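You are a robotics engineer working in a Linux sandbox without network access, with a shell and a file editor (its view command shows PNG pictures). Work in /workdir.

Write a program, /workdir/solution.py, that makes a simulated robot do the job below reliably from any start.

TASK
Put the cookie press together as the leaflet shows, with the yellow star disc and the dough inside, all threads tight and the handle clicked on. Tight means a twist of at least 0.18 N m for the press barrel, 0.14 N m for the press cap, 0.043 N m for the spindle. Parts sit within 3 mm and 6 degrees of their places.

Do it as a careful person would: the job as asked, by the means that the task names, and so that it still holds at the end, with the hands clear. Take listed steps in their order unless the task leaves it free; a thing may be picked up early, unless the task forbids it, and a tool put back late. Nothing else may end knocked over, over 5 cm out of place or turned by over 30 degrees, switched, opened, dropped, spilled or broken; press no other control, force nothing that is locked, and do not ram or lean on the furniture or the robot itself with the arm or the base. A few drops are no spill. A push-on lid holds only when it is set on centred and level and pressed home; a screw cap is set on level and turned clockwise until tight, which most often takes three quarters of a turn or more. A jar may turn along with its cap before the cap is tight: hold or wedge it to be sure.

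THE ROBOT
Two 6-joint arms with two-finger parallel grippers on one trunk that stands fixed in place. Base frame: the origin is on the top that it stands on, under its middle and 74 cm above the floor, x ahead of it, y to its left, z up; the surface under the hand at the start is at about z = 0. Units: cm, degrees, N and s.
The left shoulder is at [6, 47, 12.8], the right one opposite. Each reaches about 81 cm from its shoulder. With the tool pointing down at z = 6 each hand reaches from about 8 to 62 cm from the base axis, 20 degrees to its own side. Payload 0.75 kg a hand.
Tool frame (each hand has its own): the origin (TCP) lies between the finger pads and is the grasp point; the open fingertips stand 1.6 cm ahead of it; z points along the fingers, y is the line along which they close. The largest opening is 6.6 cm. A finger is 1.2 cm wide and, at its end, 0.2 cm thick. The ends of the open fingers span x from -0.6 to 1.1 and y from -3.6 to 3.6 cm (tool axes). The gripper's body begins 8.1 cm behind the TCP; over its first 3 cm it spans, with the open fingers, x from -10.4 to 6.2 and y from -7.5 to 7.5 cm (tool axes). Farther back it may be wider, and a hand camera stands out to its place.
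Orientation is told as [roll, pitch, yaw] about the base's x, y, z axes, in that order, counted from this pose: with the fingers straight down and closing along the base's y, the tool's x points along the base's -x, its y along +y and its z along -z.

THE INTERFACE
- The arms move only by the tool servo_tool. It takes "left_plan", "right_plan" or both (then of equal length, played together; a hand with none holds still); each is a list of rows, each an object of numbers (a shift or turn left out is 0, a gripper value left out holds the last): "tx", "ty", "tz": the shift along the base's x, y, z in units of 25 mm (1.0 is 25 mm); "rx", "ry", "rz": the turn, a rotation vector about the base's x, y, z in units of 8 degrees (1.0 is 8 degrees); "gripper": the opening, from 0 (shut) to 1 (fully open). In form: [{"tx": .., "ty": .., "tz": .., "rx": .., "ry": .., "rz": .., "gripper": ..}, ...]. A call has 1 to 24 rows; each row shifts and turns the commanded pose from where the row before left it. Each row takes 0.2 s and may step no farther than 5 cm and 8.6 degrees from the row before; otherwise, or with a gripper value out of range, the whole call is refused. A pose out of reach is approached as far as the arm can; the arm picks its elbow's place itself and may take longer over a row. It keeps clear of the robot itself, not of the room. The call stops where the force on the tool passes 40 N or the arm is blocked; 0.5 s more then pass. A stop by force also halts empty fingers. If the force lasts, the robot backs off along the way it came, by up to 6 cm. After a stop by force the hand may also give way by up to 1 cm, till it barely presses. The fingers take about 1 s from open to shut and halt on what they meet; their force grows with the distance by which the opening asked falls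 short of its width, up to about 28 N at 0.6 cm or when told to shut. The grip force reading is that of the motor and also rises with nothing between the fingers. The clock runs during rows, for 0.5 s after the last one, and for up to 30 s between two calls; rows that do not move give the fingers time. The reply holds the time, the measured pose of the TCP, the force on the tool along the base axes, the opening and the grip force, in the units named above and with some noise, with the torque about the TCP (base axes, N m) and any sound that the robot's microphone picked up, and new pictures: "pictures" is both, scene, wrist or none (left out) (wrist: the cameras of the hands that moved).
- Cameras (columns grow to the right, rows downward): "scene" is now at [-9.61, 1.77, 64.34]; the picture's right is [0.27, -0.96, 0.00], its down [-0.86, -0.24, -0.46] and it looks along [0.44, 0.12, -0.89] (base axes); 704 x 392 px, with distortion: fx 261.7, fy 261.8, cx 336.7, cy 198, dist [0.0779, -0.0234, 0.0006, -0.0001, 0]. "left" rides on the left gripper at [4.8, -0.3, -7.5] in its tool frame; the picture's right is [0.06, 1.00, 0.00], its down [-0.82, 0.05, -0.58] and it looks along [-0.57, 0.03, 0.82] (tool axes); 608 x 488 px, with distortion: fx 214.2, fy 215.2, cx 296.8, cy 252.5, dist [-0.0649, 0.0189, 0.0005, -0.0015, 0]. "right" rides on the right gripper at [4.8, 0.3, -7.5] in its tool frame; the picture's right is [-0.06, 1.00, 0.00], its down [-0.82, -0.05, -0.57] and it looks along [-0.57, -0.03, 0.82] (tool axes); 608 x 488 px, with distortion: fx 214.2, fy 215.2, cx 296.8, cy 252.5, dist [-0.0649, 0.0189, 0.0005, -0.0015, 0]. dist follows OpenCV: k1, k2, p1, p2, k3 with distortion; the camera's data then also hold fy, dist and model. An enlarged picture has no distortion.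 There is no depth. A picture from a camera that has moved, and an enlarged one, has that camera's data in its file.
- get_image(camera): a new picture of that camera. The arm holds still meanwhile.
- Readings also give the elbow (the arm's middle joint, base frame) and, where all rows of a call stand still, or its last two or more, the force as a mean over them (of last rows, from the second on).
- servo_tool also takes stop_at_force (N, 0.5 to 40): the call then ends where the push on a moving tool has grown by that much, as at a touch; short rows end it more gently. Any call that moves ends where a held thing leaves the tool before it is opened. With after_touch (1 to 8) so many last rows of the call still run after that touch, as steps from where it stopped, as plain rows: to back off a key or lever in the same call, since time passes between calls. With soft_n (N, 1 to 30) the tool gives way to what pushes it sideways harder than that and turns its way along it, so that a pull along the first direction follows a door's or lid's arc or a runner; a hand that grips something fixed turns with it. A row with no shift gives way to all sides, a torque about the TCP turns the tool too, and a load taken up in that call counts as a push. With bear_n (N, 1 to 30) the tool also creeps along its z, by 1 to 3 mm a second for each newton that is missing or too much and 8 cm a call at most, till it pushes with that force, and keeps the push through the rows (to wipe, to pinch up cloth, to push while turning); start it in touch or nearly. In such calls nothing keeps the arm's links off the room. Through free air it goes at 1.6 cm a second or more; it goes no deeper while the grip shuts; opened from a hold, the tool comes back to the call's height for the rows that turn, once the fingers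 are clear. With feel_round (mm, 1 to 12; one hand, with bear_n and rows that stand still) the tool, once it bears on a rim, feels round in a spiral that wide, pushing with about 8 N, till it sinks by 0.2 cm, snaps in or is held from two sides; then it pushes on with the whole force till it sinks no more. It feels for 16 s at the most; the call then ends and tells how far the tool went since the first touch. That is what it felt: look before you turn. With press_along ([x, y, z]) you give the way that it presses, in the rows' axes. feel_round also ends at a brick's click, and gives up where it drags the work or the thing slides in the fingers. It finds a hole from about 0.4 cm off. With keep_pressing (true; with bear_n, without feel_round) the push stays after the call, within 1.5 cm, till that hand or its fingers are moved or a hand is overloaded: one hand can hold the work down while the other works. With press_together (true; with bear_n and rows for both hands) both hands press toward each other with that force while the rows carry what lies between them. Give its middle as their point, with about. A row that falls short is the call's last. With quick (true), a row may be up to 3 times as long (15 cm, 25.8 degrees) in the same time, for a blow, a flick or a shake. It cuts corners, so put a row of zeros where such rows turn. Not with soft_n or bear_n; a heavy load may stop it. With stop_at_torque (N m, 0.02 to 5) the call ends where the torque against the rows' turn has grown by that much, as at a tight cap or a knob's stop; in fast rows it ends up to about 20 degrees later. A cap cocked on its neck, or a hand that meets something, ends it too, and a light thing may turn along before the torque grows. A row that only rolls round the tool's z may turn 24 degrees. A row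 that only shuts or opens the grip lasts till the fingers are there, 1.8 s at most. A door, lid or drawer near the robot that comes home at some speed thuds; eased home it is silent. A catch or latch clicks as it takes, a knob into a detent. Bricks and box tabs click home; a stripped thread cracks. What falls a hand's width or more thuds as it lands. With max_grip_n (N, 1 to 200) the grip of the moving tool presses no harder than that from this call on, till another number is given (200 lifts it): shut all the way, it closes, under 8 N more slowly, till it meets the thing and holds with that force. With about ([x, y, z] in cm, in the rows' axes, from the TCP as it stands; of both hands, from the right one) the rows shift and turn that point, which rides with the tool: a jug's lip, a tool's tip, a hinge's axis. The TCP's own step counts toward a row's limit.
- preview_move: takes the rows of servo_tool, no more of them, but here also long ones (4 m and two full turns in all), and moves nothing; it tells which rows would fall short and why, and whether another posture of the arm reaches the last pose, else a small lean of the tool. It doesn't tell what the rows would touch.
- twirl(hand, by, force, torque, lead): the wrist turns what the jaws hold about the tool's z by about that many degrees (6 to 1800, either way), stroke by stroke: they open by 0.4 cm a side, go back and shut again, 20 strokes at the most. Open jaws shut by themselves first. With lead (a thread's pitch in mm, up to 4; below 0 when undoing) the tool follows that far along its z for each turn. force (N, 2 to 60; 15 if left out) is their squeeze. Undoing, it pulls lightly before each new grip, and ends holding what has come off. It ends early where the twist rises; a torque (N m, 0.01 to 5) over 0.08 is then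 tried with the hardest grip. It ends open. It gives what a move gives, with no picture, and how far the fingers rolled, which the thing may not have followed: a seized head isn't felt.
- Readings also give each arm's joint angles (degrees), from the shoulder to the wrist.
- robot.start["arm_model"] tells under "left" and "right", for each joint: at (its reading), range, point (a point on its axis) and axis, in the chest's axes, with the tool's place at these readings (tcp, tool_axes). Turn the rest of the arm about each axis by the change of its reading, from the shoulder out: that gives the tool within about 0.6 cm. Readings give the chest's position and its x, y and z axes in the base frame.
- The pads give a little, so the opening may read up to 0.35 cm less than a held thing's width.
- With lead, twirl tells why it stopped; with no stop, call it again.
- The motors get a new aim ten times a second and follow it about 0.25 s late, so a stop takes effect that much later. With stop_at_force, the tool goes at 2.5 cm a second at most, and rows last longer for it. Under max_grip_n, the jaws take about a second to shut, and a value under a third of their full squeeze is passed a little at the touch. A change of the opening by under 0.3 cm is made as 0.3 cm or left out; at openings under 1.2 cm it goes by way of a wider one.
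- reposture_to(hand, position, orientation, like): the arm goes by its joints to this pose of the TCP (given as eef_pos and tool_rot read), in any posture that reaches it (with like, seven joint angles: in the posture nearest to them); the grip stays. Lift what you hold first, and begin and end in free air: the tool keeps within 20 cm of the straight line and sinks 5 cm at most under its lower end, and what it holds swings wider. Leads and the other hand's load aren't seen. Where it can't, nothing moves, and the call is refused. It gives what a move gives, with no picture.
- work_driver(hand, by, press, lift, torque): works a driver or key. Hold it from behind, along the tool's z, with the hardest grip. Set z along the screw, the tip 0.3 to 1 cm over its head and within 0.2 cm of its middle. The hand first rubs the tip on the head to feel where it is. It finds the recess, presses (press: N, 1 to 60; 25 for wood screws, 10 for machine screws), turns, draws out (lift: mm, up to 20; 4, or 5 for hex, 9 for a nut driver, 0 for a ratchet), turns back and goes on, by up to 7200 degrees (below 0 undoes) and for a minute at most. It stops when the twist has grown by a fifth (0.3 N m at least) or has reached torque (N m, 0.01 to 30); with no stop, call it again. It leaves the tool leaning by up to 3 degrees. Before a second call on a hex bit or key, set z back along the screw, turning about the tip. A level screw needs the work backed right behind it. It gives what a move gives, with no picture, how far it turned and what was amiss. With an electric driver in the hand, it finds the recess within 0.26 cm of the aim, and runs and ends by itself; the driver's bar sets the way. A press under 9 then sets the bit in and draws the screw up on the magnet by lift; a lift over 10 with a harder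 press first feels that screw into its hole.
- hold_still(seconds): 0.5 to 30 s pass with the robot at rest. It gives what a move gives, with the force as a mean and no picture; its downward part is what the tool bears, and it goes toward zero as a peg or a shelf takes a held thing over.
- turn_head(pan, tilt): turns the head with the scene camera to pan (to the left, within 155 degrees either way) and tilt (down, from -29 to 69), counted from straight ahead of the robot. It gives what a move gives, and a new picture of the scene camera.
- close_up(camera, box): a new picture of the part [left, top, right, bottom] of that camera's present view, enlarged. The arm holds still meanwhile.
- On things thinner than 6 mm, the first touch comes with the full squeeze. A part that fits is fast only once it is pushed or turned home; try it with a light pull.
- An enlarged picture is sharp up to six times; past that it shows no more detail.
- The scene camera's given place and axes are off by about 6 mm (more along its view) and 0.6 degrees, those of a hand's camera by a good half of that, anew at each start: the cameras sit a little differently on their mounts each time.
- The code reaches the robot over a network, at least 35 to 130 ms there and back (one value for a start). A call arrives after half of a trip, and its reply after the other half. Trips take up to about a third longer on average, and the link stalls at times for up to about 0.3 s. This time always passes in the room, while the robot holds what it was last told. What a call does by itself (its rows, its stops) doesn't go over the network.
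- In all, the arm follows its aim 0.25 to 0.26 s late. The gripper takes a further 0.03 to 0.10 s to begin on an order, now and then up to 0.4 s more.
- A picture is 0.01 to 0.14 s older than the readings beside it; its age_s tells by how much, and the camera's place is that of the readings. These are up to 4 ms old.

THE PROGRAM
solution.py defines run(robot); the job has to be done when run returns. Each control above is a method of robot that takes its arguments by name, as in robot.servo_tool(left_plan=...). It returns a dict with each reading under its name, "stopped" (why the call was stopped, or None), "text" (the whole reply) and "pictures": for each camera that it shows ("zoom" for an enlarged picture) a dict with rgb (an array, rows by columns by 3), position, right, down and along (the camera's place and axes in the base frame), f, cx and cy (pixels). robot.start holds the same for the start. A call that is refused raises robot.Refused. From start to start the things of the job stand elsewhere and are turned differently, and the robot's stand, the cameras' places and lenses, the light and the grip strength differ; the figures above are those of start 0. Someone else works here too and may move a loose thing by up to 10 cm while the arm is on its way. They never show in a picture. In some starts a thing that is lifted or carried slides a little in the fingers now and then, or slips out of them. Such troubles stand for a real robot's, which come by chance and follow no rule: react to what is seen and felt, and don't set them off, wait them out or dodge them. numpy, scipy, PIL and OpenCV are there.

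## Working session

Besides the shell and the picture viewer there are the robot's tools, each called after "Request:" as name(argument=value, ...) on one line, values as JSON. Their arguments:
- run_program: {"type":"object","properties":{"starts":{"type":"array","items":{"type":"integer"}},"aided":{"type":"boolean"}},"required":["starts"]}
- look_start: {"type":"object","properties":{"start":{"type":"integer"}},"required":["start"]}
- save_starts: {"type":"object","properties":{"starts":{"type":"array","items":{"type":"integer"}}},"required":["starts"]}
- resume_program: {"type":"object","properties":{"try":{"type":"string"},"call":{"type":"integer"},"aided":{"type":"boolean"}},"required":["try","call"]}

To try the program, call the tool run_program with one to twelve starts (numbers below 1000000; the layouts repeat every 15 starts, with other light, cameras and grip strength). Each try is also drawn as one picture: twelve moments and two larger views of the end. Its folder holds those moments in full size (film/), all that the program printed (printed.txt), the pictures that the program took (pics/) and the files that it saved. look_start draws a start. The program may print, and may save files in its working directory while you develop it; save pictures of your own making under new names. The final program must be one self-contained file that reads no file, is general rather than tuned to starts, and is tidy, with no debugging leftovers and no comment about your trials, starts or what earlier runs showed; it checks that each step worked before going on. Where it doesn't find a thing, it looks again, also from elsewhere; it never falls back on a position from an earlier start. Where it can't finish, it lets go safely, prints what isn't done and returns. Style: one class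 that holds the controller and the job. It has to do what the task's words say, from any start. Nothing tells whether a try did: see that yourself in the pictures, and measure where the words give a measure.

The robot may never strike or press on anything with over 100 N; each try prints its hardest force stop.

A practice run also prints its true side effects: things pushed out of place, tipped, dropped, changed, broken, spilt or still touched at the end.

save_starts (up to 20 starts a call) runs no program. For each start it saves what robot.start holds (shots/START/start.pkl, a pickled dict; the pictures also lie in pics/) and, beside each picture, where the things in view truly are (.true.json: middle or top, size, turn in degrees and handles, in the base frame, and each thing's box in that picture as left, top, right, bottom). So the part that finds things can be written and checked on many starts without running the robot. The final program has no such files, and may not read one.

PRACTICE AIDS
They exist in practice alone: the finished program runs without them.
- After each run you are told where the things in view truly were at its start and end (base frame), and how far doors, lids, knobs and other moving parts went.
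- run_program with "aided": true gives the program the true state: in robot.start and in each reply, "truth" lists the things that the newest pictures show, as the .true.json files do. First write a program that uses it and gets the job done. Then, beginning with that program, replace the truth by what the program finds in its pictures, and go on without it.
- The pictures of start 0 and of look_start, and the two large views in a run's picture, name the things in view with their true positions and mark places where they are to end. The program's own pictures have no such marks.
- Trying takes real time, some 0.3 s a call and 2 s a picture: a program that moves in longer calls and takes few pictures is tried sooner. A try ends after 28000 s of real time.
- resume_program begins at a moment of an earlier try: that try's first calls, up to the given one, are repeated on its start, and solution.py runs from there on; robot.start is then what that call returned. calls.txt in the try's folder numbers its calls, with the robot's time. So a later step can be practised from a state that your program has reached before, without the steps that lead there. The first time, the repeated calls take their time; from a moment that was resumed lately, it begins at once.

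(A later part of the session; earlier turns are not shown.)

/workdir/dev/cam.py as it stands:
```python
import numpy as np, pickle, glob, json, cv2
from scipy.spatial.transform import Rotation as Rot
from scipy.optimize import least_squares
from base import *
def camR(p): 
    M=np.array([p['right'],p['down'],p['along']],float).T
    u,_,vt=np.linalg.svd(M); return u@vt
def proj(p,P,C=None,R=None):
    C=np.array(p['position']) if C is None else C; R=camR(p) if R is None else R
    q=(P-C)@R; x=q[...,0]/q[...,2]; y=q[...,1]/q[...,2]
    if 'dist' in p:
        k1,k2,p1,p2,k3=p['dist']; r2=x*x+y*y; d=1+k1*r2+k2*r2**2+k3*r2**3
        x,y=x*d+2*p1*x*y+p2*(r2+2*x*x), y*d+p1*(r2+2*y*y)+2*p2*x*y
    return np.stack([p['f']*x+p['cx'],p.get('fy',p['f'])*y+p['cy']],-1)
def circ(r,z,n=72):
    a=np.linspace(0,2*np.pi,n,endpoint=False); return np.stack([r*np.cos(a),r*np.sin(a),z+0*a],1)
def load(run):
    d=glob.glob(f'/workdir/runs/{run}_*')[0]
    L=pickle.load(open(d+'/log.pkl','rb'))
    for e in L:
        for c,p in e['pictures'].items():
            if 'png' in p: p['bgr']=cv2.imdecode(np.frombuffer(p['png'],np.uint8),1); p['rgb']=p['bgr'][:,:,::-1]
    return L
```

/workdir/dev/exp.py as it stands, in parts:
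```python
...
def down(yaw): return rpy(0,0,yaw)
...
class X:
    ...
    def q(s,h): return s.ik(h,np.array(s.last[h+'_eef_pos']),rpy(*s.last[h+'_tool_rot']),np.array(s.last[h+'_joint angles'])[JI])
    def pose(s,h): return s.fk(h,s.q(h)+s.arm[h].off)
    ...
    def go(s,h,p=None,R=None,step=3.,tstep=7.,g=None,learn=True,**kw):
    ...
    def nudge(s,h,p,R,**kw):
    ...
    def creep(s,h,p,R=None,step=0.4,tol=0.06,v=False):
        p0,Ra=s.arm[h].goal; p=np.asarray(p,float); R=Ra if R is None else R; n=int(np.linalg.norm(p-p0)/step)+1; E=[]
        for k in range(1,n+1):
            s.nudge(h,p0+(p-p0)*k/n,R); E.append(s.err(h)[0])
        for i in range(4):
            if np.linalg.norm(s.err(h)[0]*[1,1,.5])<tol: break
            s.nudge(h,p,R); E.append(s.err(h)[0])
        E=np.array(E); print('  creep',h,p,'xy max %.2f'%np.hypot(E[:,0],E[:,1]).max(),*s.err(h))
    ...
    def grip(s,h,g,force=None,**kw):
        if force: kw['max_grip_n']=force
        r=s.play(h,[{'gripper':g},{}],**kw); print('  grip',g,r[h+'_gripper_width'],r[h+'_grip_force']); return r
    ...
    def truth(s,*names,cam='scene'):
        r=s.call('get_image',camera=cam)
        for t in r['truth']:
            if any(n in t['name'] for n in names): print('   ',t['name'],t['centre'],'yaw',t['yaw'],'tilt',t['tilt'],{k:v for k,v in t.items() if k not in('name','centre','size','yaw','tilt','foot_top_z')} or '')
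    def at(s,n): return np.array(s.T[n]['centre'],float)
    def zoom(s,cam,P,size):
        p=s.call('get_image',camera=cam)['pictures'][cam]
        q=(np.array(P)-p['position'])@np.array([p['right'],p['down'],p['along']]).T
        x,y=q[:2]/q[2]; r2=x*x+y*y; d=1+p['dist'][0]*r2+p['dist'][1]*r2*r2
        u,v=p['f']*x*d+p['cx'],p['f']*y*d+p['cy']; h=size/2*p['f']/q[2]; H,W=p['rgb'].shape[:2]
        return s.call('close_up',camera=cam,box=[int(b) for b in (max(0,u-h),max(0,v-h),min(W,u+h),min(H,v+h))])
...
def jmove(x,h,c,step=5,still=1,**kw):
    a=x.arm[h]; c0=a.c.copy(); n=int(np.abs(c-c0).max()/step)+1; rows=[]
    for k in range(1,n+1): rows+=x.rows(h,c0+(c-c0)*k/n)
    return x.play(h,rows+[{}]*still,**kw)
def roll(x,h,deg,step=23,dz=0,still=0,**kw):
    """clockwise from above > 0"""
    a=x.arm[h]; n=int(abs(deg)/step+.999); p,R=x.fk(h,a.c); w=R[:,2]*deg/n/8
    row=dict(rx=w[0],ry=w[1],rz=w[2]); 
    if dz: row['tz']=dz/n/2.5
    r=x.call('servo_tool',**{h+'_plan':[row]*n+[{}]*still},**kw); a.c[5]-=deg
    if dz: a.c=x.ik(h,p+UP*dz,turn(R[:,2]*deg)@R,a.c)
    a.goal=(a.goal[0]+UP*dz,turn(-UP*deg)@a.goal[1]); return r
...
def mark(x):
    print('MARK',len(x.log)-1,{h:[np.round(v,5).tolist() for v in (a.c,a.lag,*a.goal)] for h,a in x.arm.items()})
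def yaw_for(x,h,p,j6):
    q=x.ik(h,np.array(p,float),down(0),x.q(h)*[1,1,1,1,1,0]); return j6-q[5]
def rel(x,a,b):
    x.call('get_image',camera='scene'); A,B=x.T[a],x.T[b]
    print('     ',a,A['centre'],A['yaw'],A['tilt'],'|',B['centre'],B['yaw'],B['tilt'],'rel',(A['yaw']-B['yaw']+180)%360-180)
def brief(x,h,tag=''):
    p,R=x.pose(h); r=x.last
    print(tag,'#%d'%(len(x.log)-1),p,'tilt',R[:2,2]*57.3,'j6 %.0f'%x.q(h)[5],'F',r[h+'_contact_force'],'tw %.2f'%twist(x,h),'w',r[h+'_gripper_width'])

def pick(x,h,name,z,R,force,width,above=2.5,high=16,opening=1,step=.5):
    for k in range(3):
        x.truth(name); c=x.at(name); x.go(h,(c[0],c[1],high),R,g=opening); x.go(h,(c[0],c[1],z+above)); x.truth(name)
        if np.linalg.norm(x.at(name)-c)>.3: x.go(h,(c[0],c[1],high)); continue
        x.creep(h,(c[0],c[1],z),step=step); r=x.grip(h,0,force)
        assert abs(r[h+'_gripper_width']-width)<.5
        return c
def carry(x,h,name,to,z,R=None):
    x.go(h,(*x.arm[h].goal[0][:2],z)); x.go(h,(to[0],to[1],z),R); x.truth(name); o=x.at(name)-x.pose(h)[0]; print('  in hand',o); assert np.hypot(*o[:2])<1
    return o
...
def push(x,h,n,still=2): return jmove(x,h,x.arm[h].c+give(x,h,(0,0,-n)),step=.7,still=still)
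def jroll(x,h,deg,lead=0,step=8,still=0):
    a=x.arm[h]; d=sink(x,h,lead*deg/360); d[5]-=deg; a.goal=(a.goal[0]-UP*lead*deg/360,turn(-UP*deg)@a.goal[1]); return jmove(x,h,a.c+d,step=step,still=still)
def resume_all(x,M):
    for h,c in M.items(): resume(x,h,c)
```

Request:
resume_program(try="017_start0", call=150, aided=true)

```text
start 0: the program ran to its end; ended at 201 s after 51 calls; force stops 0; side effects: none; picture: runs/018_start0/film.png
truly, at the start (base frame, cm): press foot ring middle [16.3, 6.3, 1.4], turned -105.0 degrees; star disc middle [-0.5, 21.3, 2.4], turned -69.0 degrees; dough log middle [11.2, 30.2, 3.6], turned -85.0 degrees; piston middle [19.3, -5.3, 1.4], turned -88.0 degrees; press barrel middle [19.2, 19.3, 2.5], turned -171.0 degrees; press cap middle [4.5, -26.0, 1.3], turned -122.0 degrees; spindle middle [18.4, -12.6, 5.8], turned -94.0 degrees; press handle middle [30.5, -0.5, 1.2], turned -127.0 degrees; dough saucer middle [20.5, 33.0, 0.4], turned -90.0 degrees; leaflet middle [47.1, -15.8, 13.3], turned -90.0 degrees; flower disc middle [-0.6, 29.1, 2.4], turned -89.0 degrees; spindle block middle [18.4, -12.6, 1.8], turned -94.0 degrees
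truly, at the end (base frame, cm): press foot ring middle [12.8, -1.8, 1.4], turned 168.0 degrees; star disc middle [12.8, -1.9, 1.6], turned -158.0 degrees; dough log middle [11.2, 30.2, 3.6], turned -85.0 degrees; piston middle [19.3, -5.3, 1.4], turned -88.0 degrees; press barrel middle [12.8, -1.8, 7.1], turned -150.0 degrees; press cap middle [4.5, -26.0, 1.3], turned -122.0 degrees; spindle middle [18.4, -12.6, 5.8], turned -94.0 degrees; press handle middle [30.5, -0.5, 1.2], turned -127.0 degrees; spindle block middle [18.4, -12.6, 1.8], turned -94.0 degrees; ribbon disc middle [-0.3, 13.5, 2.4], turned -49.0 degrees; disc board middle [-0.5, 21.3, 1.1], turned -89.0 degrees; leaflet middle [47.1, -15.8, 13.3], turned -90.0 degrees; flower disc middle [-0.6, 29.1, 2.4], turned -89.0 degrees; dough saucer middle [20.5, 33.0, 0.4], turned -90.0 degrees
.0
 #29 [13.05 -1.99 11.38] tilt [ 0.19 -0.56] j6 -113 F [0.8, 0.6, 26.5] tw 0.10 w 4.89
      press barrel [12.9, -2.0, 7.1] -104.0 0 | [12.9, -2.0, 1.4] 168.0 0 rel 88.0
 #31 [13.05 -2.   11.38] tilt [ 0.21 -0.58] j6 -118 F [0.3, 0.0, 25.9] tw 0.05 w 4.89
      press barrel [12.9, -2.0, 7.1] -109.0 0 | [12.9, -2.0, 1.4] 168.0 0 rel 83.0
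 #33 [13.05 -2.   11.37] tilt [ 0.14 -0.57] j6 -123 F [0.2, 0.8, 25.0] tw 0.08 w 4.89
      press barrel [12.9, -2.0, 7.1] -114.0 0 | [12.9, -2.0, 1.4] 168.0 0 rel 78.0
 #35 [13.04 -2.   11.36] tilt [ 0.15 -0.61] j6 -128 F [0.1, 1.0, 25.1] tw 0.05 w 4.89
      press barrel [12.9, -2.0, 7.1] -119.0 0 | [12.9, -2.0, 1.4] 168.0 0 rel 73.0
 #37 [13.03 -2.   11.36] tilt [ 0.22 -0.57] j6 -133 F [-0.3, 1.3, 24.9] tw 0.07 w 4.89
      press barrel [12.9, -2.0, 7.1] -124.0 0 | [12.9, -2.0, 1.4] 168.0 0 rel 68.0
 #39 [13.03 -2.01 11.35] tilt [ 0.15 -0.56] j6 -138 F [0.8, 1.4, 25.9] tw 0.11 w 4.89
      press barrel [12.9, -2.0, 7.1] -129.0 0 | [12.9, -2.0, 1.4] 168.0 0 rel 63.0
 #41 [13.02 -2.01 11.34] tilt [ 0.15 -0.61] j6 -143 F [0.2, 1.5, 25.2] tw 0.06 w 4.89
      press barrel [12.9, -2.0, 7.1] -134.0 0 | [12.9, -2.0, 1.4] 168.0 0 rel 58.0
 #43 [13.01 -2.01 11.34] tilt [ 0.16 -0.53] j6 -148 F [-0.1, 1.3, 25.5] tw 0.07 w 4.89
      press barrel [12.9, -2.0, 7.1] -139.0 0 | [12.9, -2.0, 1.4] 168.0 0 rel 53.0
 #45 [12.99 -2.   11.32] tilt [ 0.09 -0.52] j6 -153 F [0.0, 0.6, 25.0] tw 0.07 w 4.89
      press barrel [12.9, -2.0, 7.1] -144.0 0 | [12.9, -2.0, 1.4] 168.0 0 rel 48.0
 #47 [12.98 -2.   11.31] tilt [ 0.16 -0.54] j6 -158 F [0.4, 2.2, 25.1] tw 0.03 w 4.89
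      press barrel [12.9, -2.0, 7.1] -149.0 0 | [12.9, -2.0, 1.4] 168.0 0 rel 43.0
 #49 [12.92 -1.9  11.33] tilt [ 0.01 -0.27] j6 -159 F [-1.3, 11.2, 0.8] tw 0.02 w 4.89
  grip 1 6.6 0.1
      press barrel [12.8, -1.8, 7.1] -150.0 0 | [12.8, -1.8, 1.4] 168.0 0 rel 42.0
MARK 51 {'left': [[82.33336, 28.16246, 69.24997, 0.24357, 80.6664, -158.66467], [[-0.18221, -1.32532, -1.46379, -0.11081, 0.33617, -0.41137], [0.05779, -0.3031, -0.82379, 0.24919, 0.61617, -0.17137]], [12.8, -1.8, 11.33333], [[0.46573, -0.88493, 0.0], [-0.88493, -0.46573, 0.0], [0.0, 0.0, -1.0]]], 'right': [[0.10201, -4.40447, 99.17584, 0.00257, 85.27184, 0.05518], [[-0.20824, -1.08799, -0.50848, -0.12697, -0.27881, -0.21621], [0.09176, -0.08799, 0.29152, 0.32303, 0.07119, 0.08379]], [39.8916, -46.74814, 20.25062], [[-0.99909, -0.04266, 0.00146], [-0.04268, 0.99888, -0.02024], [-0.00059, -0.02029, -0.99979]]]}
```

```bash
cd /workdir; cat runs/018_start0/printed.txt | cut -c1-130 | sed -n 1,32p
```

```text
 #0 [12.82 -1.89 11.66] tilt [ 0.23 -0.16] j6 162 F [-2.3, 10.1, 4.9] tw 0.00 w 4.89
mid #1 [12.83 -1.94 11.66] tilt [ 0.19 -0.36] j6 161 F [-0.4, -1.0, 2.6] tw 0.02 w 4.89
push #2 [12.84 -1.94 11.66] tilt [ 0.09 -0.34] j6 161 F [0.4, 2.5, 4.2] tw 0.02 w 4.89
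push #3 [12.84 -1.94 11.66] tilt [ 0.09 -0.34] j6 161 F [0.1, -1.0, 7.9] tw 0.02 w 4.89
push #4 [12.84 -1.94 11.66] tilt [ 0.09 -0.34] j6 161 F [-1.0, 6.7, 8.5] tw -0.01 w 4.89
 #5 [12.76 -1.91 11.63] tilt [0.01 0.13] j6 102 F [-0.1, 1.3, 11.7] tw 0.09 w 4.89
      press barrel [12.8, -1.9, 7.3] 110.0 0 | [12.8, -1.9, 1.4] 171.0 0 rel -61.0
 #7 [12.81 -1.87 11.59] tilt [0.09 0.14] j6 42 F [0.8, -2.5, 13.5] tw 0.02 w 4.89
      press barrel [12.8, -1.9, 7.2] 50.0 0 | [12.8, -1.9, 1.4] 170.0 0 rel -120.0
 #9 [12.98 -1.92 11.51] tilt [ 0.23 -0.16] j6 -18 F [1.0, -6.4, 15.5] tw 0.03 w 4.89
      press barrel [12.9, -2.0, 7.2] -9.0 0 | [12.9, -2.0, 1.4] 168.0 0 rel -177.0
 #11 [13.04 -1.95 11.43] tilt [ 0.29 -0.62] j6 -78 F [1.0, -1.1, 11.5] tw 0.05 w 4.92
      press barrel [12.9, -2.0, 7.1] -69.0 0 | [12.9, -2.0, 1.4] 168.0 0 rel 123.0
push #13 [13.05 -1.95 11.43] tilt [ 0.29 -0.62] j6 -78 F [0.8, -3.4, 17.2] tw 0.03 w 4.92
push #14 [13.05 -1.95 11.42] tilt [ 0.29 -0.62] j6 -78 F [0.1, 5.0, 16.7] tw 0.02 w 4.92
push #15 [13.05 -1.95 11.42] tilt [ 0.29 -0.62] j6 -78 F [-0.1, 3.1, 22.2] tw 0.04 w 4.92
push #16 [13.05 -1.95 11.42] tilt [ 0.29 -0.62] j6 -78 F [-1.1, 10.7, 23.0] tw 0.06 w 4.92
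 #17 [13.05 -1.95 11.41] tilt [ 0.31 -0.59] j6 -83 F [-0.4, 8.8, 24.3] tw 0.07 w 4.92
      press barrel [12.9, -2.0, 7.1] -74.0 0 | [12.9, -2.0, 1.4] 168.0 0 rel 118.0
 #19 [13.05 -1.96 11.4 ] tilt [ 0.34 -0.57] j6 -88 F [-0.8, 9.8, 22.5] tw 0.04 w 4.92
      press barrel [12.9, -2.0, 7.1] -79.0 0 | [12.9, -2.0, 1.4] 168.0 0 rel 113.0
 #21 [13.05 -1.96 11.39] tilt [ 0.27 -0.57] j6 -93 F [-0.3, 10.5, 23.0] tw 0.09 w 4.89
      press barrel [12.9, -2.0, 7.1] -84.0 0 | [12.9, -2.0, 1.4] 168.0 0 rel 108.0
 #23 [13.05 -1.97 11.39] tilt [ 0.3  -0.56] j6 -98 F [0.5, 0.6, 25.6] tw 0.05 w 4.89
      press barrel [12.9, -2.0, 7.1] -89.0 0 | [12.9, -2.0, 1.4] 168.0 0 rel 103.0
 #25 [13.05 -1.97 11.38] tilt [ 0.23 -0.56] j6 -103 F [-0.1, 0.2, 25.8] tw 0.09 w 4.89
      press barrel [12.9, -2.0, 7.1] -94.0 0 | [12.9, -2.0, 1.4] 168.0 0 rel 98.0
 #27 [13.06 -1.99 11.39] tilt [ 0.26 -0.57] j6 -108 F [0.4, 1.8, 25.5] tw 0.06 w 4.89
      press barrel [12.9, -2.0, 7.1] -99.0 0 | [12.9, -2.0, 1.4] 168.0 0 rel 93.0
 #29 [13.05 -1.99 11.38] tilt [ 0.19 -0.56] j6 -113 F [0.8, 0.6, 26.5] tw 0.10 w 4.89
      press barrel [12.9, -2.0, 7.1] -104.0 0 | [12.9, -2.0, 1.4] 168.0 0 rel 88.0
 #31 [13.05 -2.   11.38] tilt [ 0.21 -0.58] j6 -118 F [0.3, 0.0, 25.9] tw 0.05 w 4.89
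```

```bash
cd /workdir; cat > mk.sh <<'EOF'
#!/bin/bash
# mk.sh RUN : framework + MARK of that run + job from stdin
cat dev/exp.py > solution.py
if [ -n "$1" ]; then (echo -n "M="; grep MARK runs/$1_*/printed.txt | tail -${2:-1} | head -1 | cut -d' ' -f3-) >> solution.py; fi
cat >> solution.py
EOF
chmod +x mk.sh; sed -i 's/    print(.MARK.,len(x.log)-1,\(.*\))$/    open("mark.txt","a").write("MARK %d %s\\n"%(len(x.log)-1,\1)); print("mark",len(x.log)-1)/' dev/exp.py; grep -n -A1 "def mark" dev/exp.py
./mk.sh 018 <<'EOF'
def job(x):
    h='left'; resume_all(x,M); a=x.arm[h]; brief(x,h)
    roll(x,h,-250); x.truth('barrel'); b=x.at('press barrel'); x.creep(h,(b[0],b[1],b[2]+4.3)); x.grip(h,0,200)
    jmove(x,h,x.q(h)+a.lag.mean(0),still=2); push(x,h,28); brief(x,h)
    jroll(x,h,60,.3); brief(x,h); rel(x,'press barrel','press foot ring')
    for i in range(16): jroll(x,h,4,.3,still=3); brief(x,h); rel(x,'press barrel','press foot ring')
    jroll(x,h,-1,0,still=3); push(x,h,-28); brief(x,h); x.grip(h,1); rel(x,'press barrel','press foot ring')
    x.go(h,x.pose(h)[0]+UP*8)
    mark(x)
EOF
sed -i 's#runs/$1_\*/printed.txt#runs/$1_*/mark.txt#' mk.sh
```

```text
160:def mark(x):
161-    open("mark.txt","a").write("MARK %d %s\n"%(len(x.log)-1,{h:[np.round(v,5).tolist() for v in (a.c,a.lag,*a.goal)] for h,a in x.arm.items()})); print("mark",len(x.log)-1)
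```

Request:
resume_program(try="018_start0", call=201, aided=true)

```text
start 0: the program ran to its end; ended at 241 s after 45 calls; force stops 0; side effects: none; picture: runs/019_start0/film.png
truly, at the start (base frame, cm): press foot ring middle [16.3, 6.3, 1.4], turned -105.0 degrees; star disc middle [-0.5, 21.3, 2.4], turned -69.0 degrees; dough log middle [11.2, 30.2, 3.6], turned -85.0 degrees; piston middle [19.3, -5.3, 1.4], turned -88.0 degrees; press barrel middle [19.2, 19.3, 2.5], turned -171.0 degrees; press cap middle [4.5, -26.0, 1.3], turned -122.0 degrees; spindle middle [18.4, -12.6, 5.8], turned -94.0 degrees; press handle middle [30.5, -0.5, 1.2], turned -127.0 degrees; dough saucer middle [20.5, 33.0, 0.4], turned -90.0 degrees; leaflet middle [47.1, -15.8, 13.3], turned -90.0 degrees; flower disc middle [-0.6, 29.1, 2.4], turned -89.0 degrees; spindle block middle [18.4, -12.6, 1.8], turned -94.0 degrees
truly, at the end (base frame, cm): press foot ring middle [12.8, -1.7, 1.4], turned 81.0 degrees; star disc middle [12.8, -1.7, 1.6], turned 113.0 degrees; dough log middle [11.2, 30.2, 3.6], turned -85.0 degrees; piston middle [19.3, -5.3, 1.4], turned -88.0 degrees; press barrel middle [12.8, -1.7, 7.0], turned 101.0 degrees; press cap middle [4.5, -26.0, 1.3], turned -122.0 degrees; spindle middle [18.4, -12.6, 5.8], turned -94.0 degrees; press handle middle [30.5, -0.5, 1.2], turned -127.0 degrees; spindle block middle [18.4, -12.6, 1.8], turned -94.0 degrees; ribbon disc middle [-0.3, 13.5, 2.4], turned -49.0 degrees; disc board middle [-0.5, 21.3, 1.1], turned -89.0 degrees; leaflet middle [47.1, -15.8, 13.3], turned -90.0 degrees; flower disc middle [-0.6, 29.1, 2.4], turned -89.0 degrees; dough saucer middle [20.5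, 33.0, 0.4], turned -90.0 degrees
10.55] tilt [-0.21  1.33] j6 21 F [0.2, -7.7, 23.7] tw 0.36 w 4.83
      press barrel [12.8, -1.7, 7.0] 152.0 0 | [12.8, -1.7, 1.4] 131.0 0 rel 21.0
 #15 [12.86 -1.61 10.48] tilt [-0.13  1.36] j6 18 F [0.5, -8.6, 24.9] tw 0.48 w 4.83
      press barrel [12.8, -1.7, 7.0] 149.0 0 | [12.8, -1.7, 1.4] 128.0 0 rel 21.0
 #17 [12.85 -1.58 10.45] tilt [-0.08  1.48] j6 13 F [-1.0, 0.2, 20.4] tw 0.35 w 4.83
      press barrel [12.8, -1.7, 7.0] 145.0 0 | [12.8, -1.7, 1.4] 124.0 0 rel 21.0
 #19 [12.86 -1.55 10.45] tilt [-0.12  1.57] j6 9 F [-0.5, 0.2, 21.6] tw 0.35 w 4.83
      press barrel [12.8, -1.6, 7.0] 141.0 0 | [12.8, -1.6, 1.4] 120.0 0 rel 21.0
 #21 [12.87 -1.52 10.42] tilt [-0.15  1.67] j6 5 F [-1.3, 0.1, 20.4] tw 0.38 w 4.83
      press barrel [12.8, -1.6, 7.0] 137.0 0 | [12.8, -1.6, 1.4] 117.0 0 rel 20.0
 #23 [12.89 -1.53 10.39] tilt [-0.14  1.68] j6 1 F [-2.3, 9.1, 17.1] tw 0.36 w 4.83
      press barrel [12.8, -1.6, 7.0] 134.0 0 | [12.8, -1.6, 1.4] 113.0 0 rel 21.0
 #25 [12.9  -1.52 10.37] tilt [-0.14  1.7 ] j6 -3 F [0.6, -4.0, 22.0] tw 0.37 w 4.83
      press barrel [12.8, -1.6, 7.0] 130.0 0 | [12.8, -1.6, 1.4] 109.0 0 rel 21.0
 #27 [12.91 -1.49 10.3 ] tilt [-0.14  1.62] j6 -7 F [1.3, -9.4, 24.5] tw 0.37 w 4.83
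      press barrel [12.9, -1.6, 7.0] 126.0 0 | [12.9, -1.6, 1.4] 106.0 0 rel 20.0
 #29 [12.94 -1.48 10.27] tilt [-0.14  1.56] j6 -11 F [-0.1, -2.9, 21.8] tw 0.35 w 4.83
      press barrel [12.9, -1.6, 7.0] 122.0 0 | [12.9, -1.6, 1.4] 101.0 0 rel 21.0
 #31 [12.99 -1.48 10.28] tilt [-0.05  1.58] j6 -15 F [0.7, -1.7, 19.8] tw 0.37 w 4.83
      press barrel [12.9, -1.6, 7.0] 118.0 0 | [12.9, -1.6, 1.4] 98.0 0 rel 20.0
 #33 [13.03 -1.45 10.27] tilt [0.05 1.6 ] j6 -19 F [0.9, -1.6, 20.6] tw 0.35 w 4.83
      press barrel [13.0, -1.5, 7.0] 114.0 0 | [13.0, -1.5, 1.4] 94.0 0 rel 20.0
 #35 [13.07 -1.44 10.27] tilt [0.16 1.71] j6 -23 F [1.0, -2.7, 21.3] tw 0.37 w 4.83
      press barrel [13.0, -1.5, 7.0] 111.0 0 | [13.0, -1.5, 1.4] 91.0 0 rel 20.0
 #37 [13.11 -1.43 10.24] tilt [0.27 1.72] j6 -27 F [0.7, 0.0, 21.0] tw 0.33 w 4.83
      press barrel [13.1, -1.5, 7.0] 107.0 0 | [13.1, -1.5, 1.4] 87.0 0 rel 20.0
 #39 [13.19 -1.43 10.23] tilt [0.28 1.76] j6 -31 F [0.8, 2.2, 20.8] tw 0.31 w 4.83
      press barrel [13.1, -1.5, 7.0] 103.0 0 | [13.1, -1.5, 1.4] 83.0 0 rel 20.0
 #42 [13.08 -1.49 10.42] tilt [0.18 1.71] j6 -32 F [-0.1, 3.9, -1.0] tw -0.01 w 4.83
  grip 1 6.6 0.0
      press barrel [12.8, -1.7, 7.0] 101.0 0 | [12.8, -1.7, 1.4] 81.0 0 rel 20.0
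mark 45
```

```bash
cd /workdir; cat runs/019_start0/printed.txt | cut -c1-130 | sed -n 1,12p; tail -3 runs/019_start0/calls.txt
```

```text
 #0 [12.98 -1.94 11.32] tilt [ 0.06 -0.36] j6 -159 F [0.5, -8.3, 2.9] tw 0.03 w 6.6
    press barrel [12.8, -1.8, 7.1] yaw -150.0 tilt 0 
  creep left [12.8 -1.8 11.4] xy max 0.02 [-0.01 -0.01 -0.03] [ 0.1  -0.12 -0.16]
  grip 0 4.92 28.0
 #6 [12.8  -1.73 11.42] tilt [-0.23  0.36] j6 90 F [0.4, -2.7, 28.8] tw 0.01 w 4.92
 #7 [12.88 -1.69 10.65] tilt [-0.28  1.19] j6 33 F [0.6, -9.8, 25.7] tw 0.36 w 4.83
      press barrel [12.9, -1.8, 7.0] 163.0 0 | [12.9, -1.8, 1.4] 141.0 0 rel 22.0
 #9 [12.89 -1.67 10.6 ] tilt [-0.22  1.23] j6 29 F [0.8, -9.4, 25.0] tw 0.41 w 4.83
      press barrel [12.9, -1.7, 7.0] 160.0 0 | [12.9, -1.7, 1.4] 138.0 0 rel 22.0
 #11 [12.87 -1.65 10.58] tilt [-0.15  1.26] j6 26 F [0.7, -8.1, 24.0] tw 0.45 w 4.83
      press barrel [12.9, -1.7, 7.0] 156.0 0 | [12.9, -1.7, 1.4] 135.0 0 rel 21.0
 #13 [12.86 -1.63 10.55] tilt [-0.21  1.33] j6 21 F [0.2, -7.7, 23.7] tw 0.36 w 4.83
244 239.2 s servo_tool
245 239.2 s get_image
246 240.7 s servo_tool
```

```bash
cd /workdir; ./mk.sh 019 <<'EOF'
def job(x):
    h='left'; resume_all(x,M); a=x.arm[h]; x.go(h,(14,10,22))
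    pick(x,h,'dough log',7.2,down(0),4,4.0,above=3,high=18,step=1); S=x.at('press barrel'); o=carry(x,h,'dough log',S,21,down(-60)); brief(x,h)
    x.creep(h,(S[0]-o[0],S[1]-o[1],14.3),step=.5); x.truth('dough log','barrel'); brief(x,h); x.grip(h,.8); x.truth('dough log','barrel')
    x.go(h,(S[0],S[1],20)); x.zoom(h,(S[0],S[1],10),10); x.go(h,(25,35,22),down(0))
    h='right'; a=x.arm[h]; x.go(h,(20,-25,20),down(30))
    pick(x,h,'piston',3.05,down(30),15,1.8,above=3,high=15,opening=.55); o=carry(x,h,'piston',S,17)
    x.creep(h,(S[0]-o[0],S[1]-o[1],14.6),step=.5); x.truth('piston')
    for z in(14.2,13.8,13.4,13.0,12.7,12.4,12.1): x.creep(h,(S[0]-o[0],S[1]-o[1],z),step=.5); brief(x,h)
    x.truth('piston','barrel','dough log'); x.grip(h,.35); x.truth('piston','barrel','dough log'); x.creep(h,(S[0]-o[0],S[1]-o[1],15),step=1); x.go(h,(S[0],S[1],19)); x.zoom(h,(S[0],S[1],11),10)
    mark(x)
EOF
```

```text
(no output)
```

Request:
resume_program(try="019_start0", call=246, aided=true)

```text
start 0: the program crashed; ended at 288 s after 45 calls; force stops 1, the hardest at 42 N; side effects: press barrel is still touched; picture: runs/020_start0/film.png
truly, at the start (base frame, cm): press foot ring middle [16.3, 6.3, 1.4], turned -105.0 degrees; star disc middle [-0.5, 21.3, 2.4], turned -69.0 degrees; dough log middle [11.2, 30.2, 3.6], turned -85.0 degrees; piston middle [19.3, -5.3, 1.4], turned -88.0 degrees; press barrel middle [19.2, 19.3, 2.5], turned -171.0 degrees; press cap middle [4.5, -26.0, 1.3], turned -122.0 degrees; spindle middle [18.4, -12.6, 5.8], turned -94.0 degrees; press handle middle [30.5, -0.5, 1.2], turned -127.0 degrees; dough saucer middle [20.5, 33.0, 0.4], turned -90.0 degrees; leaflet middle [47.1, -15.8, 13.3], turned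 -90.0 degrees; flower disc middle [-0.6, 29.1, 2.4], turned -89.0 degrees; spindle block middle [18.4, -12.6, 1.8], turned -94.0 degrees
truly, at the end (base frame, cm): press foot ring middle [12.6, -1.6, 1.4], turned 81.0 degrees; star disc middle [12.6, -1.5, 1.7], turned 113.0 degrees; dough log middle [12.5, -1.5, 5.5], turned -141.0 degrees; piston middle [19.3, -5.3, 1.4], turned -88.0 degrees; press barrel middle [12.7, -1.4, 7.1], turned 101.0 degrees; press cap middle [4.5, -26.0, 1.3], turned -122.0 degrees; spindle middle [18.4, -12.6, 5.8], turned -94.0 degrees; press handle middle [30.5, -0.5, 1.2], turned -127.0 degrees; spindle block middle [18.4, -12.6, 1.8], turned -94.0 degrees; dough saucer middle [20.5, 33.0, 0.4], turned -90.0 degrees; ribbon disc middle [-0.3, 13.5, 2.4], turned -49.0 degrees; leaflet middle [47.1, -15.8, 13.3], turned -90.0 degrees; flower disc middle [-0.6, 29.1, 2.4], turned -89.0 degrees; disc board middle [-0.5, 21.3, 1.1], turned -89.0 degrees
w -85.0 tilt 0 
    dough log [11.2, 30.2, 3.6] yaw -85.0 tilt 0 
  creep left [11.2 30.2  7.2] xy max 0.08 [-0.03  0.03 -0.01] [-0.14  0.07 -0.12]
  grip 0 3.75 2.0
    dough log [12.7, -1.8, 17.2] yaw -142.0 tilt 0 
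  in hand [ 0.07 -0.02 -3.61]
 #12 [12.63 -1.78 20.81] tilt [0.16 0.26] j6 24 F [-2.7, 17.9, -8.0] tw -0.00 w 3.45
  creep left [12.73 -1.68 14.3 ] xy max 0.18 [ 0.    0.   -0.06] [-0.2   0.02 -0.28]
    dough log [12.7, -1.7, 10.7] yaw -142.0 tilt 0 
    press barrel [12.8, -1.7, 7.0] yaw 101.0 tilt 0 
 #27 [12.73 -1.67 14.24] tilt [-0.02 -0.2 ] j6 23 F [3.3, -18.7, 1.6] tw -0.02 w 3.45
  grip 0.8 5.25 0.0
    dough log [12.7, -1.8, 5.4] yaw -141.0 tilt 0 
    press barrel [12.8, -1.7, 7.0] yaw 101.0 tilt 0 
    piston [19.3, -5.3, 1.4] yaw -88.0 tilt 0 
    piston [19.3, -5.3, 1.4] yaw -88.0 tilt 0 
  #45 servo_tool: stopped in row 1 (right hand): the force on the tool passed its limit at 42 N (the readings are from after the stop); the commanded pose is now the measured one stops so far: 1, the hardest at 42 N | stopped in row 1 (right hand): the force on the tool passed its limit at 42 N (the readings are from after the stop); the commanded pose is now the measured one
Traceback (most recent call last):
  File "solution.py", line 139, in run
    try: job(x)
         ~~~^^^
  File "solution.py", line 198, in job
    pick(x,h,'piston',3.05,down(30),15,1.8,above=3,high=15,opening=.55); o=carry(x,h,'piston',S,17)
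    ~~~~^^^^^^^^^^^^^^^^^^^^^^^^^^^^^^^^^^^^^^^^^^^^^^^^^^^^^^^^^^^^^^^
  File "solution.py", line 175, in pick
    x.creep(h,(c[0],c[1],z),step=step); r=x.grip(h,0,force)
    ~~~~~~~^^^^^^^^^^^^^^^^^^^^^^^^^^^
  File "solution.py", line 104, in creep
    s.nudge(h,p0+(p-p0)*k/n,R); E.append(s.err(h)[0])
    ~~~~~~~^^^^^^^^^^^^^^^^^^^
  File "solution.py", line 98, in nudge
    r=s.play(h,s.rows(h,c),**kw)
  File "solution.py", line 62, in play
    r=s.call('servo_tool',**{h+'_plan':rows[:24]},**kw,**({'pictures':pic} if pic and len(rows)<=24 else {})); rows=rows[24:]
  File "solution.py", line 38, in call
    if 'out of reach' in r['text'] or 'passed its limit' in r['text']: raise RuntimeError('guard')
                                                                       ^^^^^^^^^^^^^^^^^^^^^^^^^^^
RuntimeError: guard
```

```bash
cd /workdir; ./mk.sh 019 <<'EOF'
def job(x):
    h='left'; resume_all(x,M); a=x.arm[h]; x.go(h,(14,10,22))
    pick(x,h,'dough log',7.2,down(0),4,4.0,above=3,high=18,step=1); S=x.at('press barrel'); o=carry(x,h,'dough log',S,21,down(-60)); brief(x,h)
    x.creep(h,(S[0]-o[0],S[1]-o[1],14.3),step=.5); x.grip(h,.8); x.truth('dough log','barrel')
    x.go(h,(S[0],S[1],20)); x.go(h,(25,35,22),down(0))
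    h='right'; a=x.arm[h]; x.go(h,(20,-25,20),down(30))
    pick(x,h,'press barrel',11.5,down(30),200,4.9,above=4,high=19,step=1)
    x.go(h,(S[0],S[1],12.7))
    for p in((10.3,-11),(12,-20),(17,-29)): x.go(h,(*p,12.7),step=1.5); x.truth('ring')
    x.creep(h,(17,-29,11.5)); x.grip(h,1); x.go(h,(17,-29,18)); x.truth('barrel'); S=x.at('press barrel')
    pick(x,h,'piston',3.05,down(-50),15,1.8,above=3,high=16,opening=.55); o=carry(x,h,'piston',S,17)
    x.creep(h,(S[0]-o[0],S[1]-o[1],14.6),step=.5); x.truth('piston')
    for z in(14.2,13.8,13.4,13.0,12.7,12.4,12.1): x.creep(h,(S[0]-o[0],S[1]-o[1],z),step=.5); brief(x,h)
    x.truth('piston','barrel','dough log'); x.grip(h,.35); x.truth('piston','barrel','dough log'); x.creep(h,(S[0]-o[0],S[1]-o[1],15),step=1); x.go(h,(S[0],S[1],19)); x.zoom(h,(S[0],S[1],11),10)
    mark(x)
EOF
```

```text
(no output)
```

Request:
resume_program(try="019_start0", call=246, aided=true)

```text
start 0: the program crashed; ended at 262 s after 15 calls; force stops 0; side effects: none; picture: runs/021_start0/film.png
truly, at the start (base frame, cm): press foot ring middle [16.3, 6.3, 1.4], turned -105.0 degrees; star disc middle [-0.5, 21.3, 2.4], turned -69.0 degrees; dough log middle [11.2, 30.2, 3.6], turned -85.0 degrees; piston middle [19.3, -5.3, 1.4], turned -88.0 degrees; press barrel middle [19.2, 19.3, 2.5], turned -171.0 degrees; press cap middle [4.5, -26.0, 1.3], turned -122.0 degrees; spindle middle [18.4, -12.6, 5.8], turned -94.0 degrees; press handle middle [30.5, -0.5, 1.2], turned -127.0 degrees; dough saucer middle [20.5, 33.0, 0.4], turned -90.0 degrees; leaflet middle [47.1, -15.8, 13.3], turned -90.0 degrees; flower disc middle [-0.6, 29.1, 2.4], turned -89.0 degrees; spindle block middle [18.4, -12.6, 1.8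], turned -94.0 degrees
truly, at the end (base frame, cm): press foot ring middle [12.8, -1.7, 1.4], turned 81.0 degrees; star disc middle [12.8, -1.7, 1.6], turned 113.0 degrees; dough log middle [11.2, 30.2, 3.6], turned -81.0 degrees; piston middle [19.3, -5.3, 1.4], turned -88.0 degrees; press barrel middle [12.8, -1.7, 7.0], turned 101.0 degrees; press cap middle [4.5, -26.0, 1.3], turned -122.0 degrees; press handle middle [30.5, -0.5, 1.2], turned -127.0 degrees; spindle block middle [18.4, -12.6, 1.8], turned -94.0 degrees; ribbon disc middle [-0.3, 13.5, 2.4], turned -49.0 degrees; disc board middle [-0.5, 21.3, 1.1], turned -89.0 degrees; leaflet middle [47.1, -15.8, 13.3], turned -90.0 degrees; flower disc middle [-0.6, 29.1, 2.4], turned -89.0 degrees; dough saucer middle [20.5, 33.0, 0.4], turned -90.0 degrees
    dough log [11.2, 30.2, 3.6] yaw -85.0 tilt 0 
    dough log [11.2, 30.2, 3.6] yaw -85.0 tilt 0 
  creep left [11.2 30.2  7.2] xy max 0.12 [-0.03 -0.02 -0.06] [ 0.15  0.18 -0.12]
  grip 0 3.57 3.4
  #13 servo_tool: stopped in row 6 (left hand): the held thing left the tool; the commanded pose is now the measured one stopped in row 6 (left hand): the held thing left the tool; the commanded pose is now the measured one
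    dough log [11.2, 30.2, 3.6] yaw -81.0 tilt 0 
  in hand [ -1.64  31.79 -16.56]
Traceback (most recent call last):
  File "solution.py", line 139, in run
    try: job(x)
         ~~~^^^
  File "solution.py", line 194, in job
    pick(x,h,'dough log',7.2,down(0),4,4.0,above=3,high=18,step=1); S=x.at('press barrel'); o=carry(x,h,'dough log',S,21,down(-60)); brief(x,h)
                                                                                              ~~~~~^^^^^^^^^^^^^^^^^^^^^^^^^^^^^^^^
  File "solution.py", line 179, in carry
    x.go(h,(*x.arm[h].goal[0][:2],z)); x.go(h,(to[0],to[1],z),R); x.truth(name); o=x.at(name)-x.pose(h)[0]; print('  in hand',o); assert np.hypot(*o[:2])<1
                                                                                                                                         ^^^^^^^^^^^^^^^^^^
AssertionError
```

```bash
cd /workdir/dev; python3 - <<'EOF'
from cam import *
for run in('020','021'):
  L=load(run)
  for i,e in enumerate(L[:16]):
    if i>=8 and e['name']=='servo_tool': print(run,i,e.get('time_s'),e.get('left_eef_pos'),e.get('left_gripper_width'),e.get('left_grip_force'),len(e['kw']['left_plan']),[t['centre'] for t in e['truth'] if t['name']=='dough log'])
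print(L[13]['text'])
EOF
```

```text
020 8 250.6 [11.05, 30.04, 7.19] 6.6 0.0 1 [[11.2, 30.2, 3.6]]
020 9 253.3 [11.0, 30.02, 7.15] 3.75 2.0 2 [[11.2, 30.3, 3.6]]
020 10 255.6 [10.84, 30.16, 20.81] 3.45 4.5 6 [[11.2, 30.4, 17.1]]
020 11 258.6 [12.32, -1.97, 20.71] 3.45 4.3 12 [[12.7, -1.8, 17.2]]
020 13 259.5 [12.41, -1.97, 20.47] 3.45 4.7 1 [[12.7, -1.8, 17.0]]
020 14 260.2 [12.5, -1.98, 19.29] 3.45 4.1 1 [[12.8, -1.8, 15.8]]
020 15 261.0 [12.62, -1.82, 19.63] 3.45 4.7 1 [[12.9, -1.7, 16.1]]
021 8 250.6 [11.07, 30.09, 7.17] 6.6 0.0 1 [[11.2, 30.2, 3.6]]
021 9 251.3 [11.01, 30.11, 7.07] 6.6 0.0 1 [[11.2, 30.2, 3.6]]
021 10 252.1 [11.0, 30.09, 7.08] 6.6 0.0 1 [[11.2, 30.2, 3.6]]
021 11 252.9 [11.04, 29.99, 7.14] 6.6 0.1 1 [[11.2, 30.2, 3.6]]
021 12 256.4 [11.1, 29.93, 7.29] 3.57 3.4 2 [[11.2, 30.2, 3.6]]
021 13 258.8 [10.98, 30.22, 21.09] 1.5 0.0 6 [[11.2, 30.2, 3.6]]
021 14 261.7 [12.54, -1.78, 20.06] 0.0 0.1 12 [[11.2, 30.2, 3.6]]
time_s: 258.8
left_eef_pos: [10.98, 30.22, 21.09]
left_tool_rot: [-0.6, 0.1, 1.5]
left_contact_force: [-0.8, 1.2, -2.1]
left_wrist_torque: [-0.24, -0.03, -0.01]
left_gripper_width: 1.5
left_grip_force: 0.0
left_joint angles: [73.1, -35.7, 0.0, 124.9, 0.3, 90.3, 74.5]
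left_elbow: [2.3, 59.09, 40.6]
right_eef_pos: [39.52, -46.9, 20.3]
right_tool_rot: [0.1, 0.8, 0.0]
right_contact_force: [0.8, 0.3, 0.4]
right_wrist_torque: [-0.07, 0.11, -0.01]
right_gripper_width: 6.6
right_grip_force: 0.2
right_joint angles: [0.1, -3.8, 0.0, 99.3, 0.1, 85.4, 0.1]
right_elbow: [9.89, -47.01, 43.08]
left joints allow a turn about the tool's z of: [250.0, -100.0]
chest position: [-0.02, 0.02, 12.81]
chest axes: [[1.0, 0.0, 0.0], [0.0, 1.0, 0.0], [0.0, 0.0, 1.0]]
head pan, tilt: [15.5, 62.6]
stopped in row 6 (left hand): the held thing left the tool; the commanded pose is now the measured one
```

```bash
cd /workdir; sed -i "s/pick(x,h,'dough log',7.2,down(0),4,4.0,above=3,high=18,step=1); /pick(x,h,'dough log',6.8,down(0),5,3.7,above=3,high=18,step=1); x.grip(h,0); x.go(h,(11.2,30.2,9),step=.4); /; s/S\[1\]-o\[1\],14.3)/S[1]-o[1],14.2)/" solution.py
```

```text
(no output)
```

Request:
resume_program(try="019_start0", call=246, aided=true)

```text
start 0: the program ran to its end; ended at 347 s after 107 calls; force stops 0; side effects: none; picture: runs/022_start0/film.png
truly, at the start (base frame, cm): press foot ring middle [16.3, 6.3, 1.4], turned -105.0 degrees; star disc middle [-0.5, 21.3, 2.4], turned -69.0 degrees; dough log middle [11.2, 30.2, 3.6], turned -85.0 degrees; piston middle [19.3, -5.3, 1.4], turned -88.0 degrees; press barrel middle [19.2, 19.3, 2.5], turned -171.0 degrees; press cap middle [4.5, -26.0, 1.3], turned -122.0 degrees; spindle middle [18.4, -12.6, 5.8], turned -94.0 degrees; press handle middle [30.5, -0.5, 1.2], turned -127.0 degrees; dough saucer middle [20.5, 33.0, 0.4], turned -90.0 degrees; leaflet middle [47.1, -15.8, 13.3], turned -90.0 degrees; flower disc middle [-0.6, 29.1, 2.4], turned -89.0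 degrees; spindle block middle [18.4, -12.6, 1.8], turned -94.0 degrees
truly, at the end (base frame, cm): press foot ring middle [16.6, -29.0, 1.4], turned 81.0 degrees; star disc middle [16.6, -29.0, 1.6], turned 113.0 degrees; dough log middle [16.6, -29.0, 5.4], turned -142.0 degrees; piston middle [16.6, -29.0, 10.3], turned -89.0 degrees; press barrel middle [16.6, -29.0, 7.0], turned 101.0 degrees; press cap middle [4.5, -26.0, 1.3], turned -122.0 degrees; spindle middle [18.4, -12.6, 5.8], turned -94.0 degrees; press handle middle [30.5, -0.5, 1.2], turned -127.0 degrees; dough saucer middle [20.5, 33.0, 0.4], turned -90.0 degrees; spindle block middle [18.4, -12.6, 1.8], turned -94.0 degrees; flower disc middle [-0.6, 29.1, 2.4], turned -89.0 degrees; leaflet middle [47.1, -15.8, 13.3], turned -90.0 degrees; disc board middle [-0.5, 21.3, 1.1], turned -89.0 degrees; ribbon disc middle [-0.3, 13.5, 2.4], turned -49.0 degrees
 0 
  creep right [12.8 -1.7 11.5] xy max 0.06 [-0.01  0.01  0.  ] [-0.14 -0.24 -0.02]
  grip 0 4.89 27.6
    press foot ring [10.1, -10.8, 2.6] yaw 82.0 tilt 0 
    press foot ring [11.7, -19.8, 3.0] yaw 82.0 tilt 1 
    press foot ring [16.8, -28.9, 2.7] yaw 82.0 tilt 0 
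  creep right [ 17.  -29.   11.5] xy max 0.11 [-0.01 -0.04  0.06] [ 0.24 -0.49  0.03]
  grip 1 6.6 0.0
    press barrel [16.7, -28.9, 7.0] yaw 102.0 tilt 0 
    piston [19.3, -5.3, 1.4] yaw -88.0 tilt 0 
    piston [19.3, -5.3, 1.4] yaw -88.0 tilt 0 
  creep right [19.3  -5.3   3.05] xy max 0.13 [0.02 0.02 0.  ] [-0.15  0.21 -0.54]
  grip 0 1.68 13.7
    piston [16.4, -28.6, 15.8] yaw -88.0 tilt 1 
  in hand [-0.19  0.16 -1.56]
  creep right [ 16.89 -29.06  14.6 ] xy max 0.11 [-0.02 -0.03 -0.15] [-0.19  0.28 -0.08]
    piston [16.6, -29.0, 12.8] yaw -88.0 tilt 0 
  creep right [ 16.89 -29.06  14.2 ] xy max 0.05 [ 0.03 -0.05  0.05] [ 0.07  0.11 -0.07]
 #89 [ 16.92 -29.11  14.25] tilt [-0.11  0.07] j6 110 F [1.5, 3.9, 4.0] tw 0.00 w 1.68
  creep right [ 16.89 -29.06  13.8 ] xy max 0.03 [-0.01  0.03  0.06] [ 0.42 -0.    0.04]
 #90 [ 16.88 -29.04  13.86] tilt [0.   0.42] j6 110 F [0.4, 0.5, 4.4] tw -0.04 w 1.68
  creep right [ 16.89 -29.06  13.4 ] xy max 0.05 [-0.04 -0.02 -0.02] [0.02 0.19 0.06]
 #92 [ 16.85 -29.09  13.38] tilt [-0.19  0.02] j6 110 F [-0.3, 0.1, 4.7] tw -0.01 w 1.68
  creep right [ 16.89 -29.06  13.  ] xy max 0.02 [-0.02 -0.    0.04] [0.02 0.2  0.07]
 #93 [ 16.88 -29.07  13.04] tilt [-0.2   0.02] j6 110 F [-0.3, 1.6, 5.0] tw -0.02 w 1.68
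  creep right [ 16.89 -29.06  12.7 ] xy max 0.04 [-0.01  0.03 -0.04] [ 0.12  0.4  -0.21]
 #94 [ 16.88 -29.03  12.66] tilt [-0.4   0.12] j6 110 F [-0.9, 0.1, 4.9] tw -0.03 w 1.68
  creep right [ 16.89 -29.06  12.4 ] xy max 0.02 [ 0.01  0.02 -0.05] [0.15 0.05 0.1 ]
 #95 [ 16.9  -29.04  12.35] tilt [-0.05  0.15] j6 110 F [1.3, 1.4, 3.9] tw 0.03 w 1.68
  creep right [ 16.89 -29.06  12.1 ] xy max 0.06 [-0.    0.    0.03] [ 0.12 -0.23  0.41]
 #97 [ 16.89 -29.06  12.13] tilt [0.23 0.12] j6 110 F [1.5, 0.1, 3.2] tw -0.06 w 1.68
    dough log [16.7, -28.9, 5.4] yaw -141.0 tilt 0 
    piston [16.7, -28.9, 10.5] yaw -87.0 tilt 0 
    press barrel [16.7, -29.0, 7.0] yaw 102.0 tilt 0 
  grip 0.35 2.01 0.0
    dough log [16.7, -28.9, 5.4] yaw -142.0 tilt 0 
    piston [16.7, -28.9, 10.3] yaw -88.0 tilt 0 
    press barrel [16.7, -29.0, 7.0] yaw 102.0 tilt 0 
  creep right [ 16.89 -29.06  15.  ] xy max 0.08 [-0.01 -0.    0.05] [-0.42  0.22  0.39]
mark 107
```

```bash
cd /workdir; ./mk.sh 022 <<'EOF'
def job(x):
    h='right'; resume_all(x,M); a=x.arm[h]; x.truth('barrel'); S=x.at('press barrel')
    pick(x,h,'press cap',3.35,down(170),200,2.4,above=3,high=18,opening=.6); o=carry(x,h,'press cap',S,18,down(yaw_for(x,h,S+UP*9,160)))
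    x.creep(h,(S[0]-o[0],S[1]-o[1],16),step=.5); x.truth('cap','barrel'); x.zoom(h,(S[0],S[1],13),9)
    for z in(15.7,15.4,15.2,15.0,14.8): x.nudge(h,np.array((S[0]-o[0],S[1]-o[1],z)),a.goal[1]); brief(x,h)
    rel(x,'press cap','press barrel'); jmove(x,h,x.q(h)+a.lag.mean(0),still=2); push(x,h,10); brief(x,h); rel(x,'press cap','press barrel')
    for k in range(2):
        for i in range(8): jroll(x,h,40,.3); brief(x,h); rel(x,'press cap','press barrel')
        push(x,h,-10); x.grip(h,.6); x.resync; a.goal=(x.pose(h)[0],a.goal[1]); x.creep(h,x.pose(h)[0]+UP*.4); roll(x,h,-320); x.truth('cap'); c=x.at('press cap')
        x.creep(h,(c[0],c[1],c[2]+2.05)); x.grip(h,0,200); jmove(x,h,x.q(h)+a.lag.mean(0),still=2); push(x,h,10); brief(x,h); mark(x)
EOF
```

```text
(no output)
```

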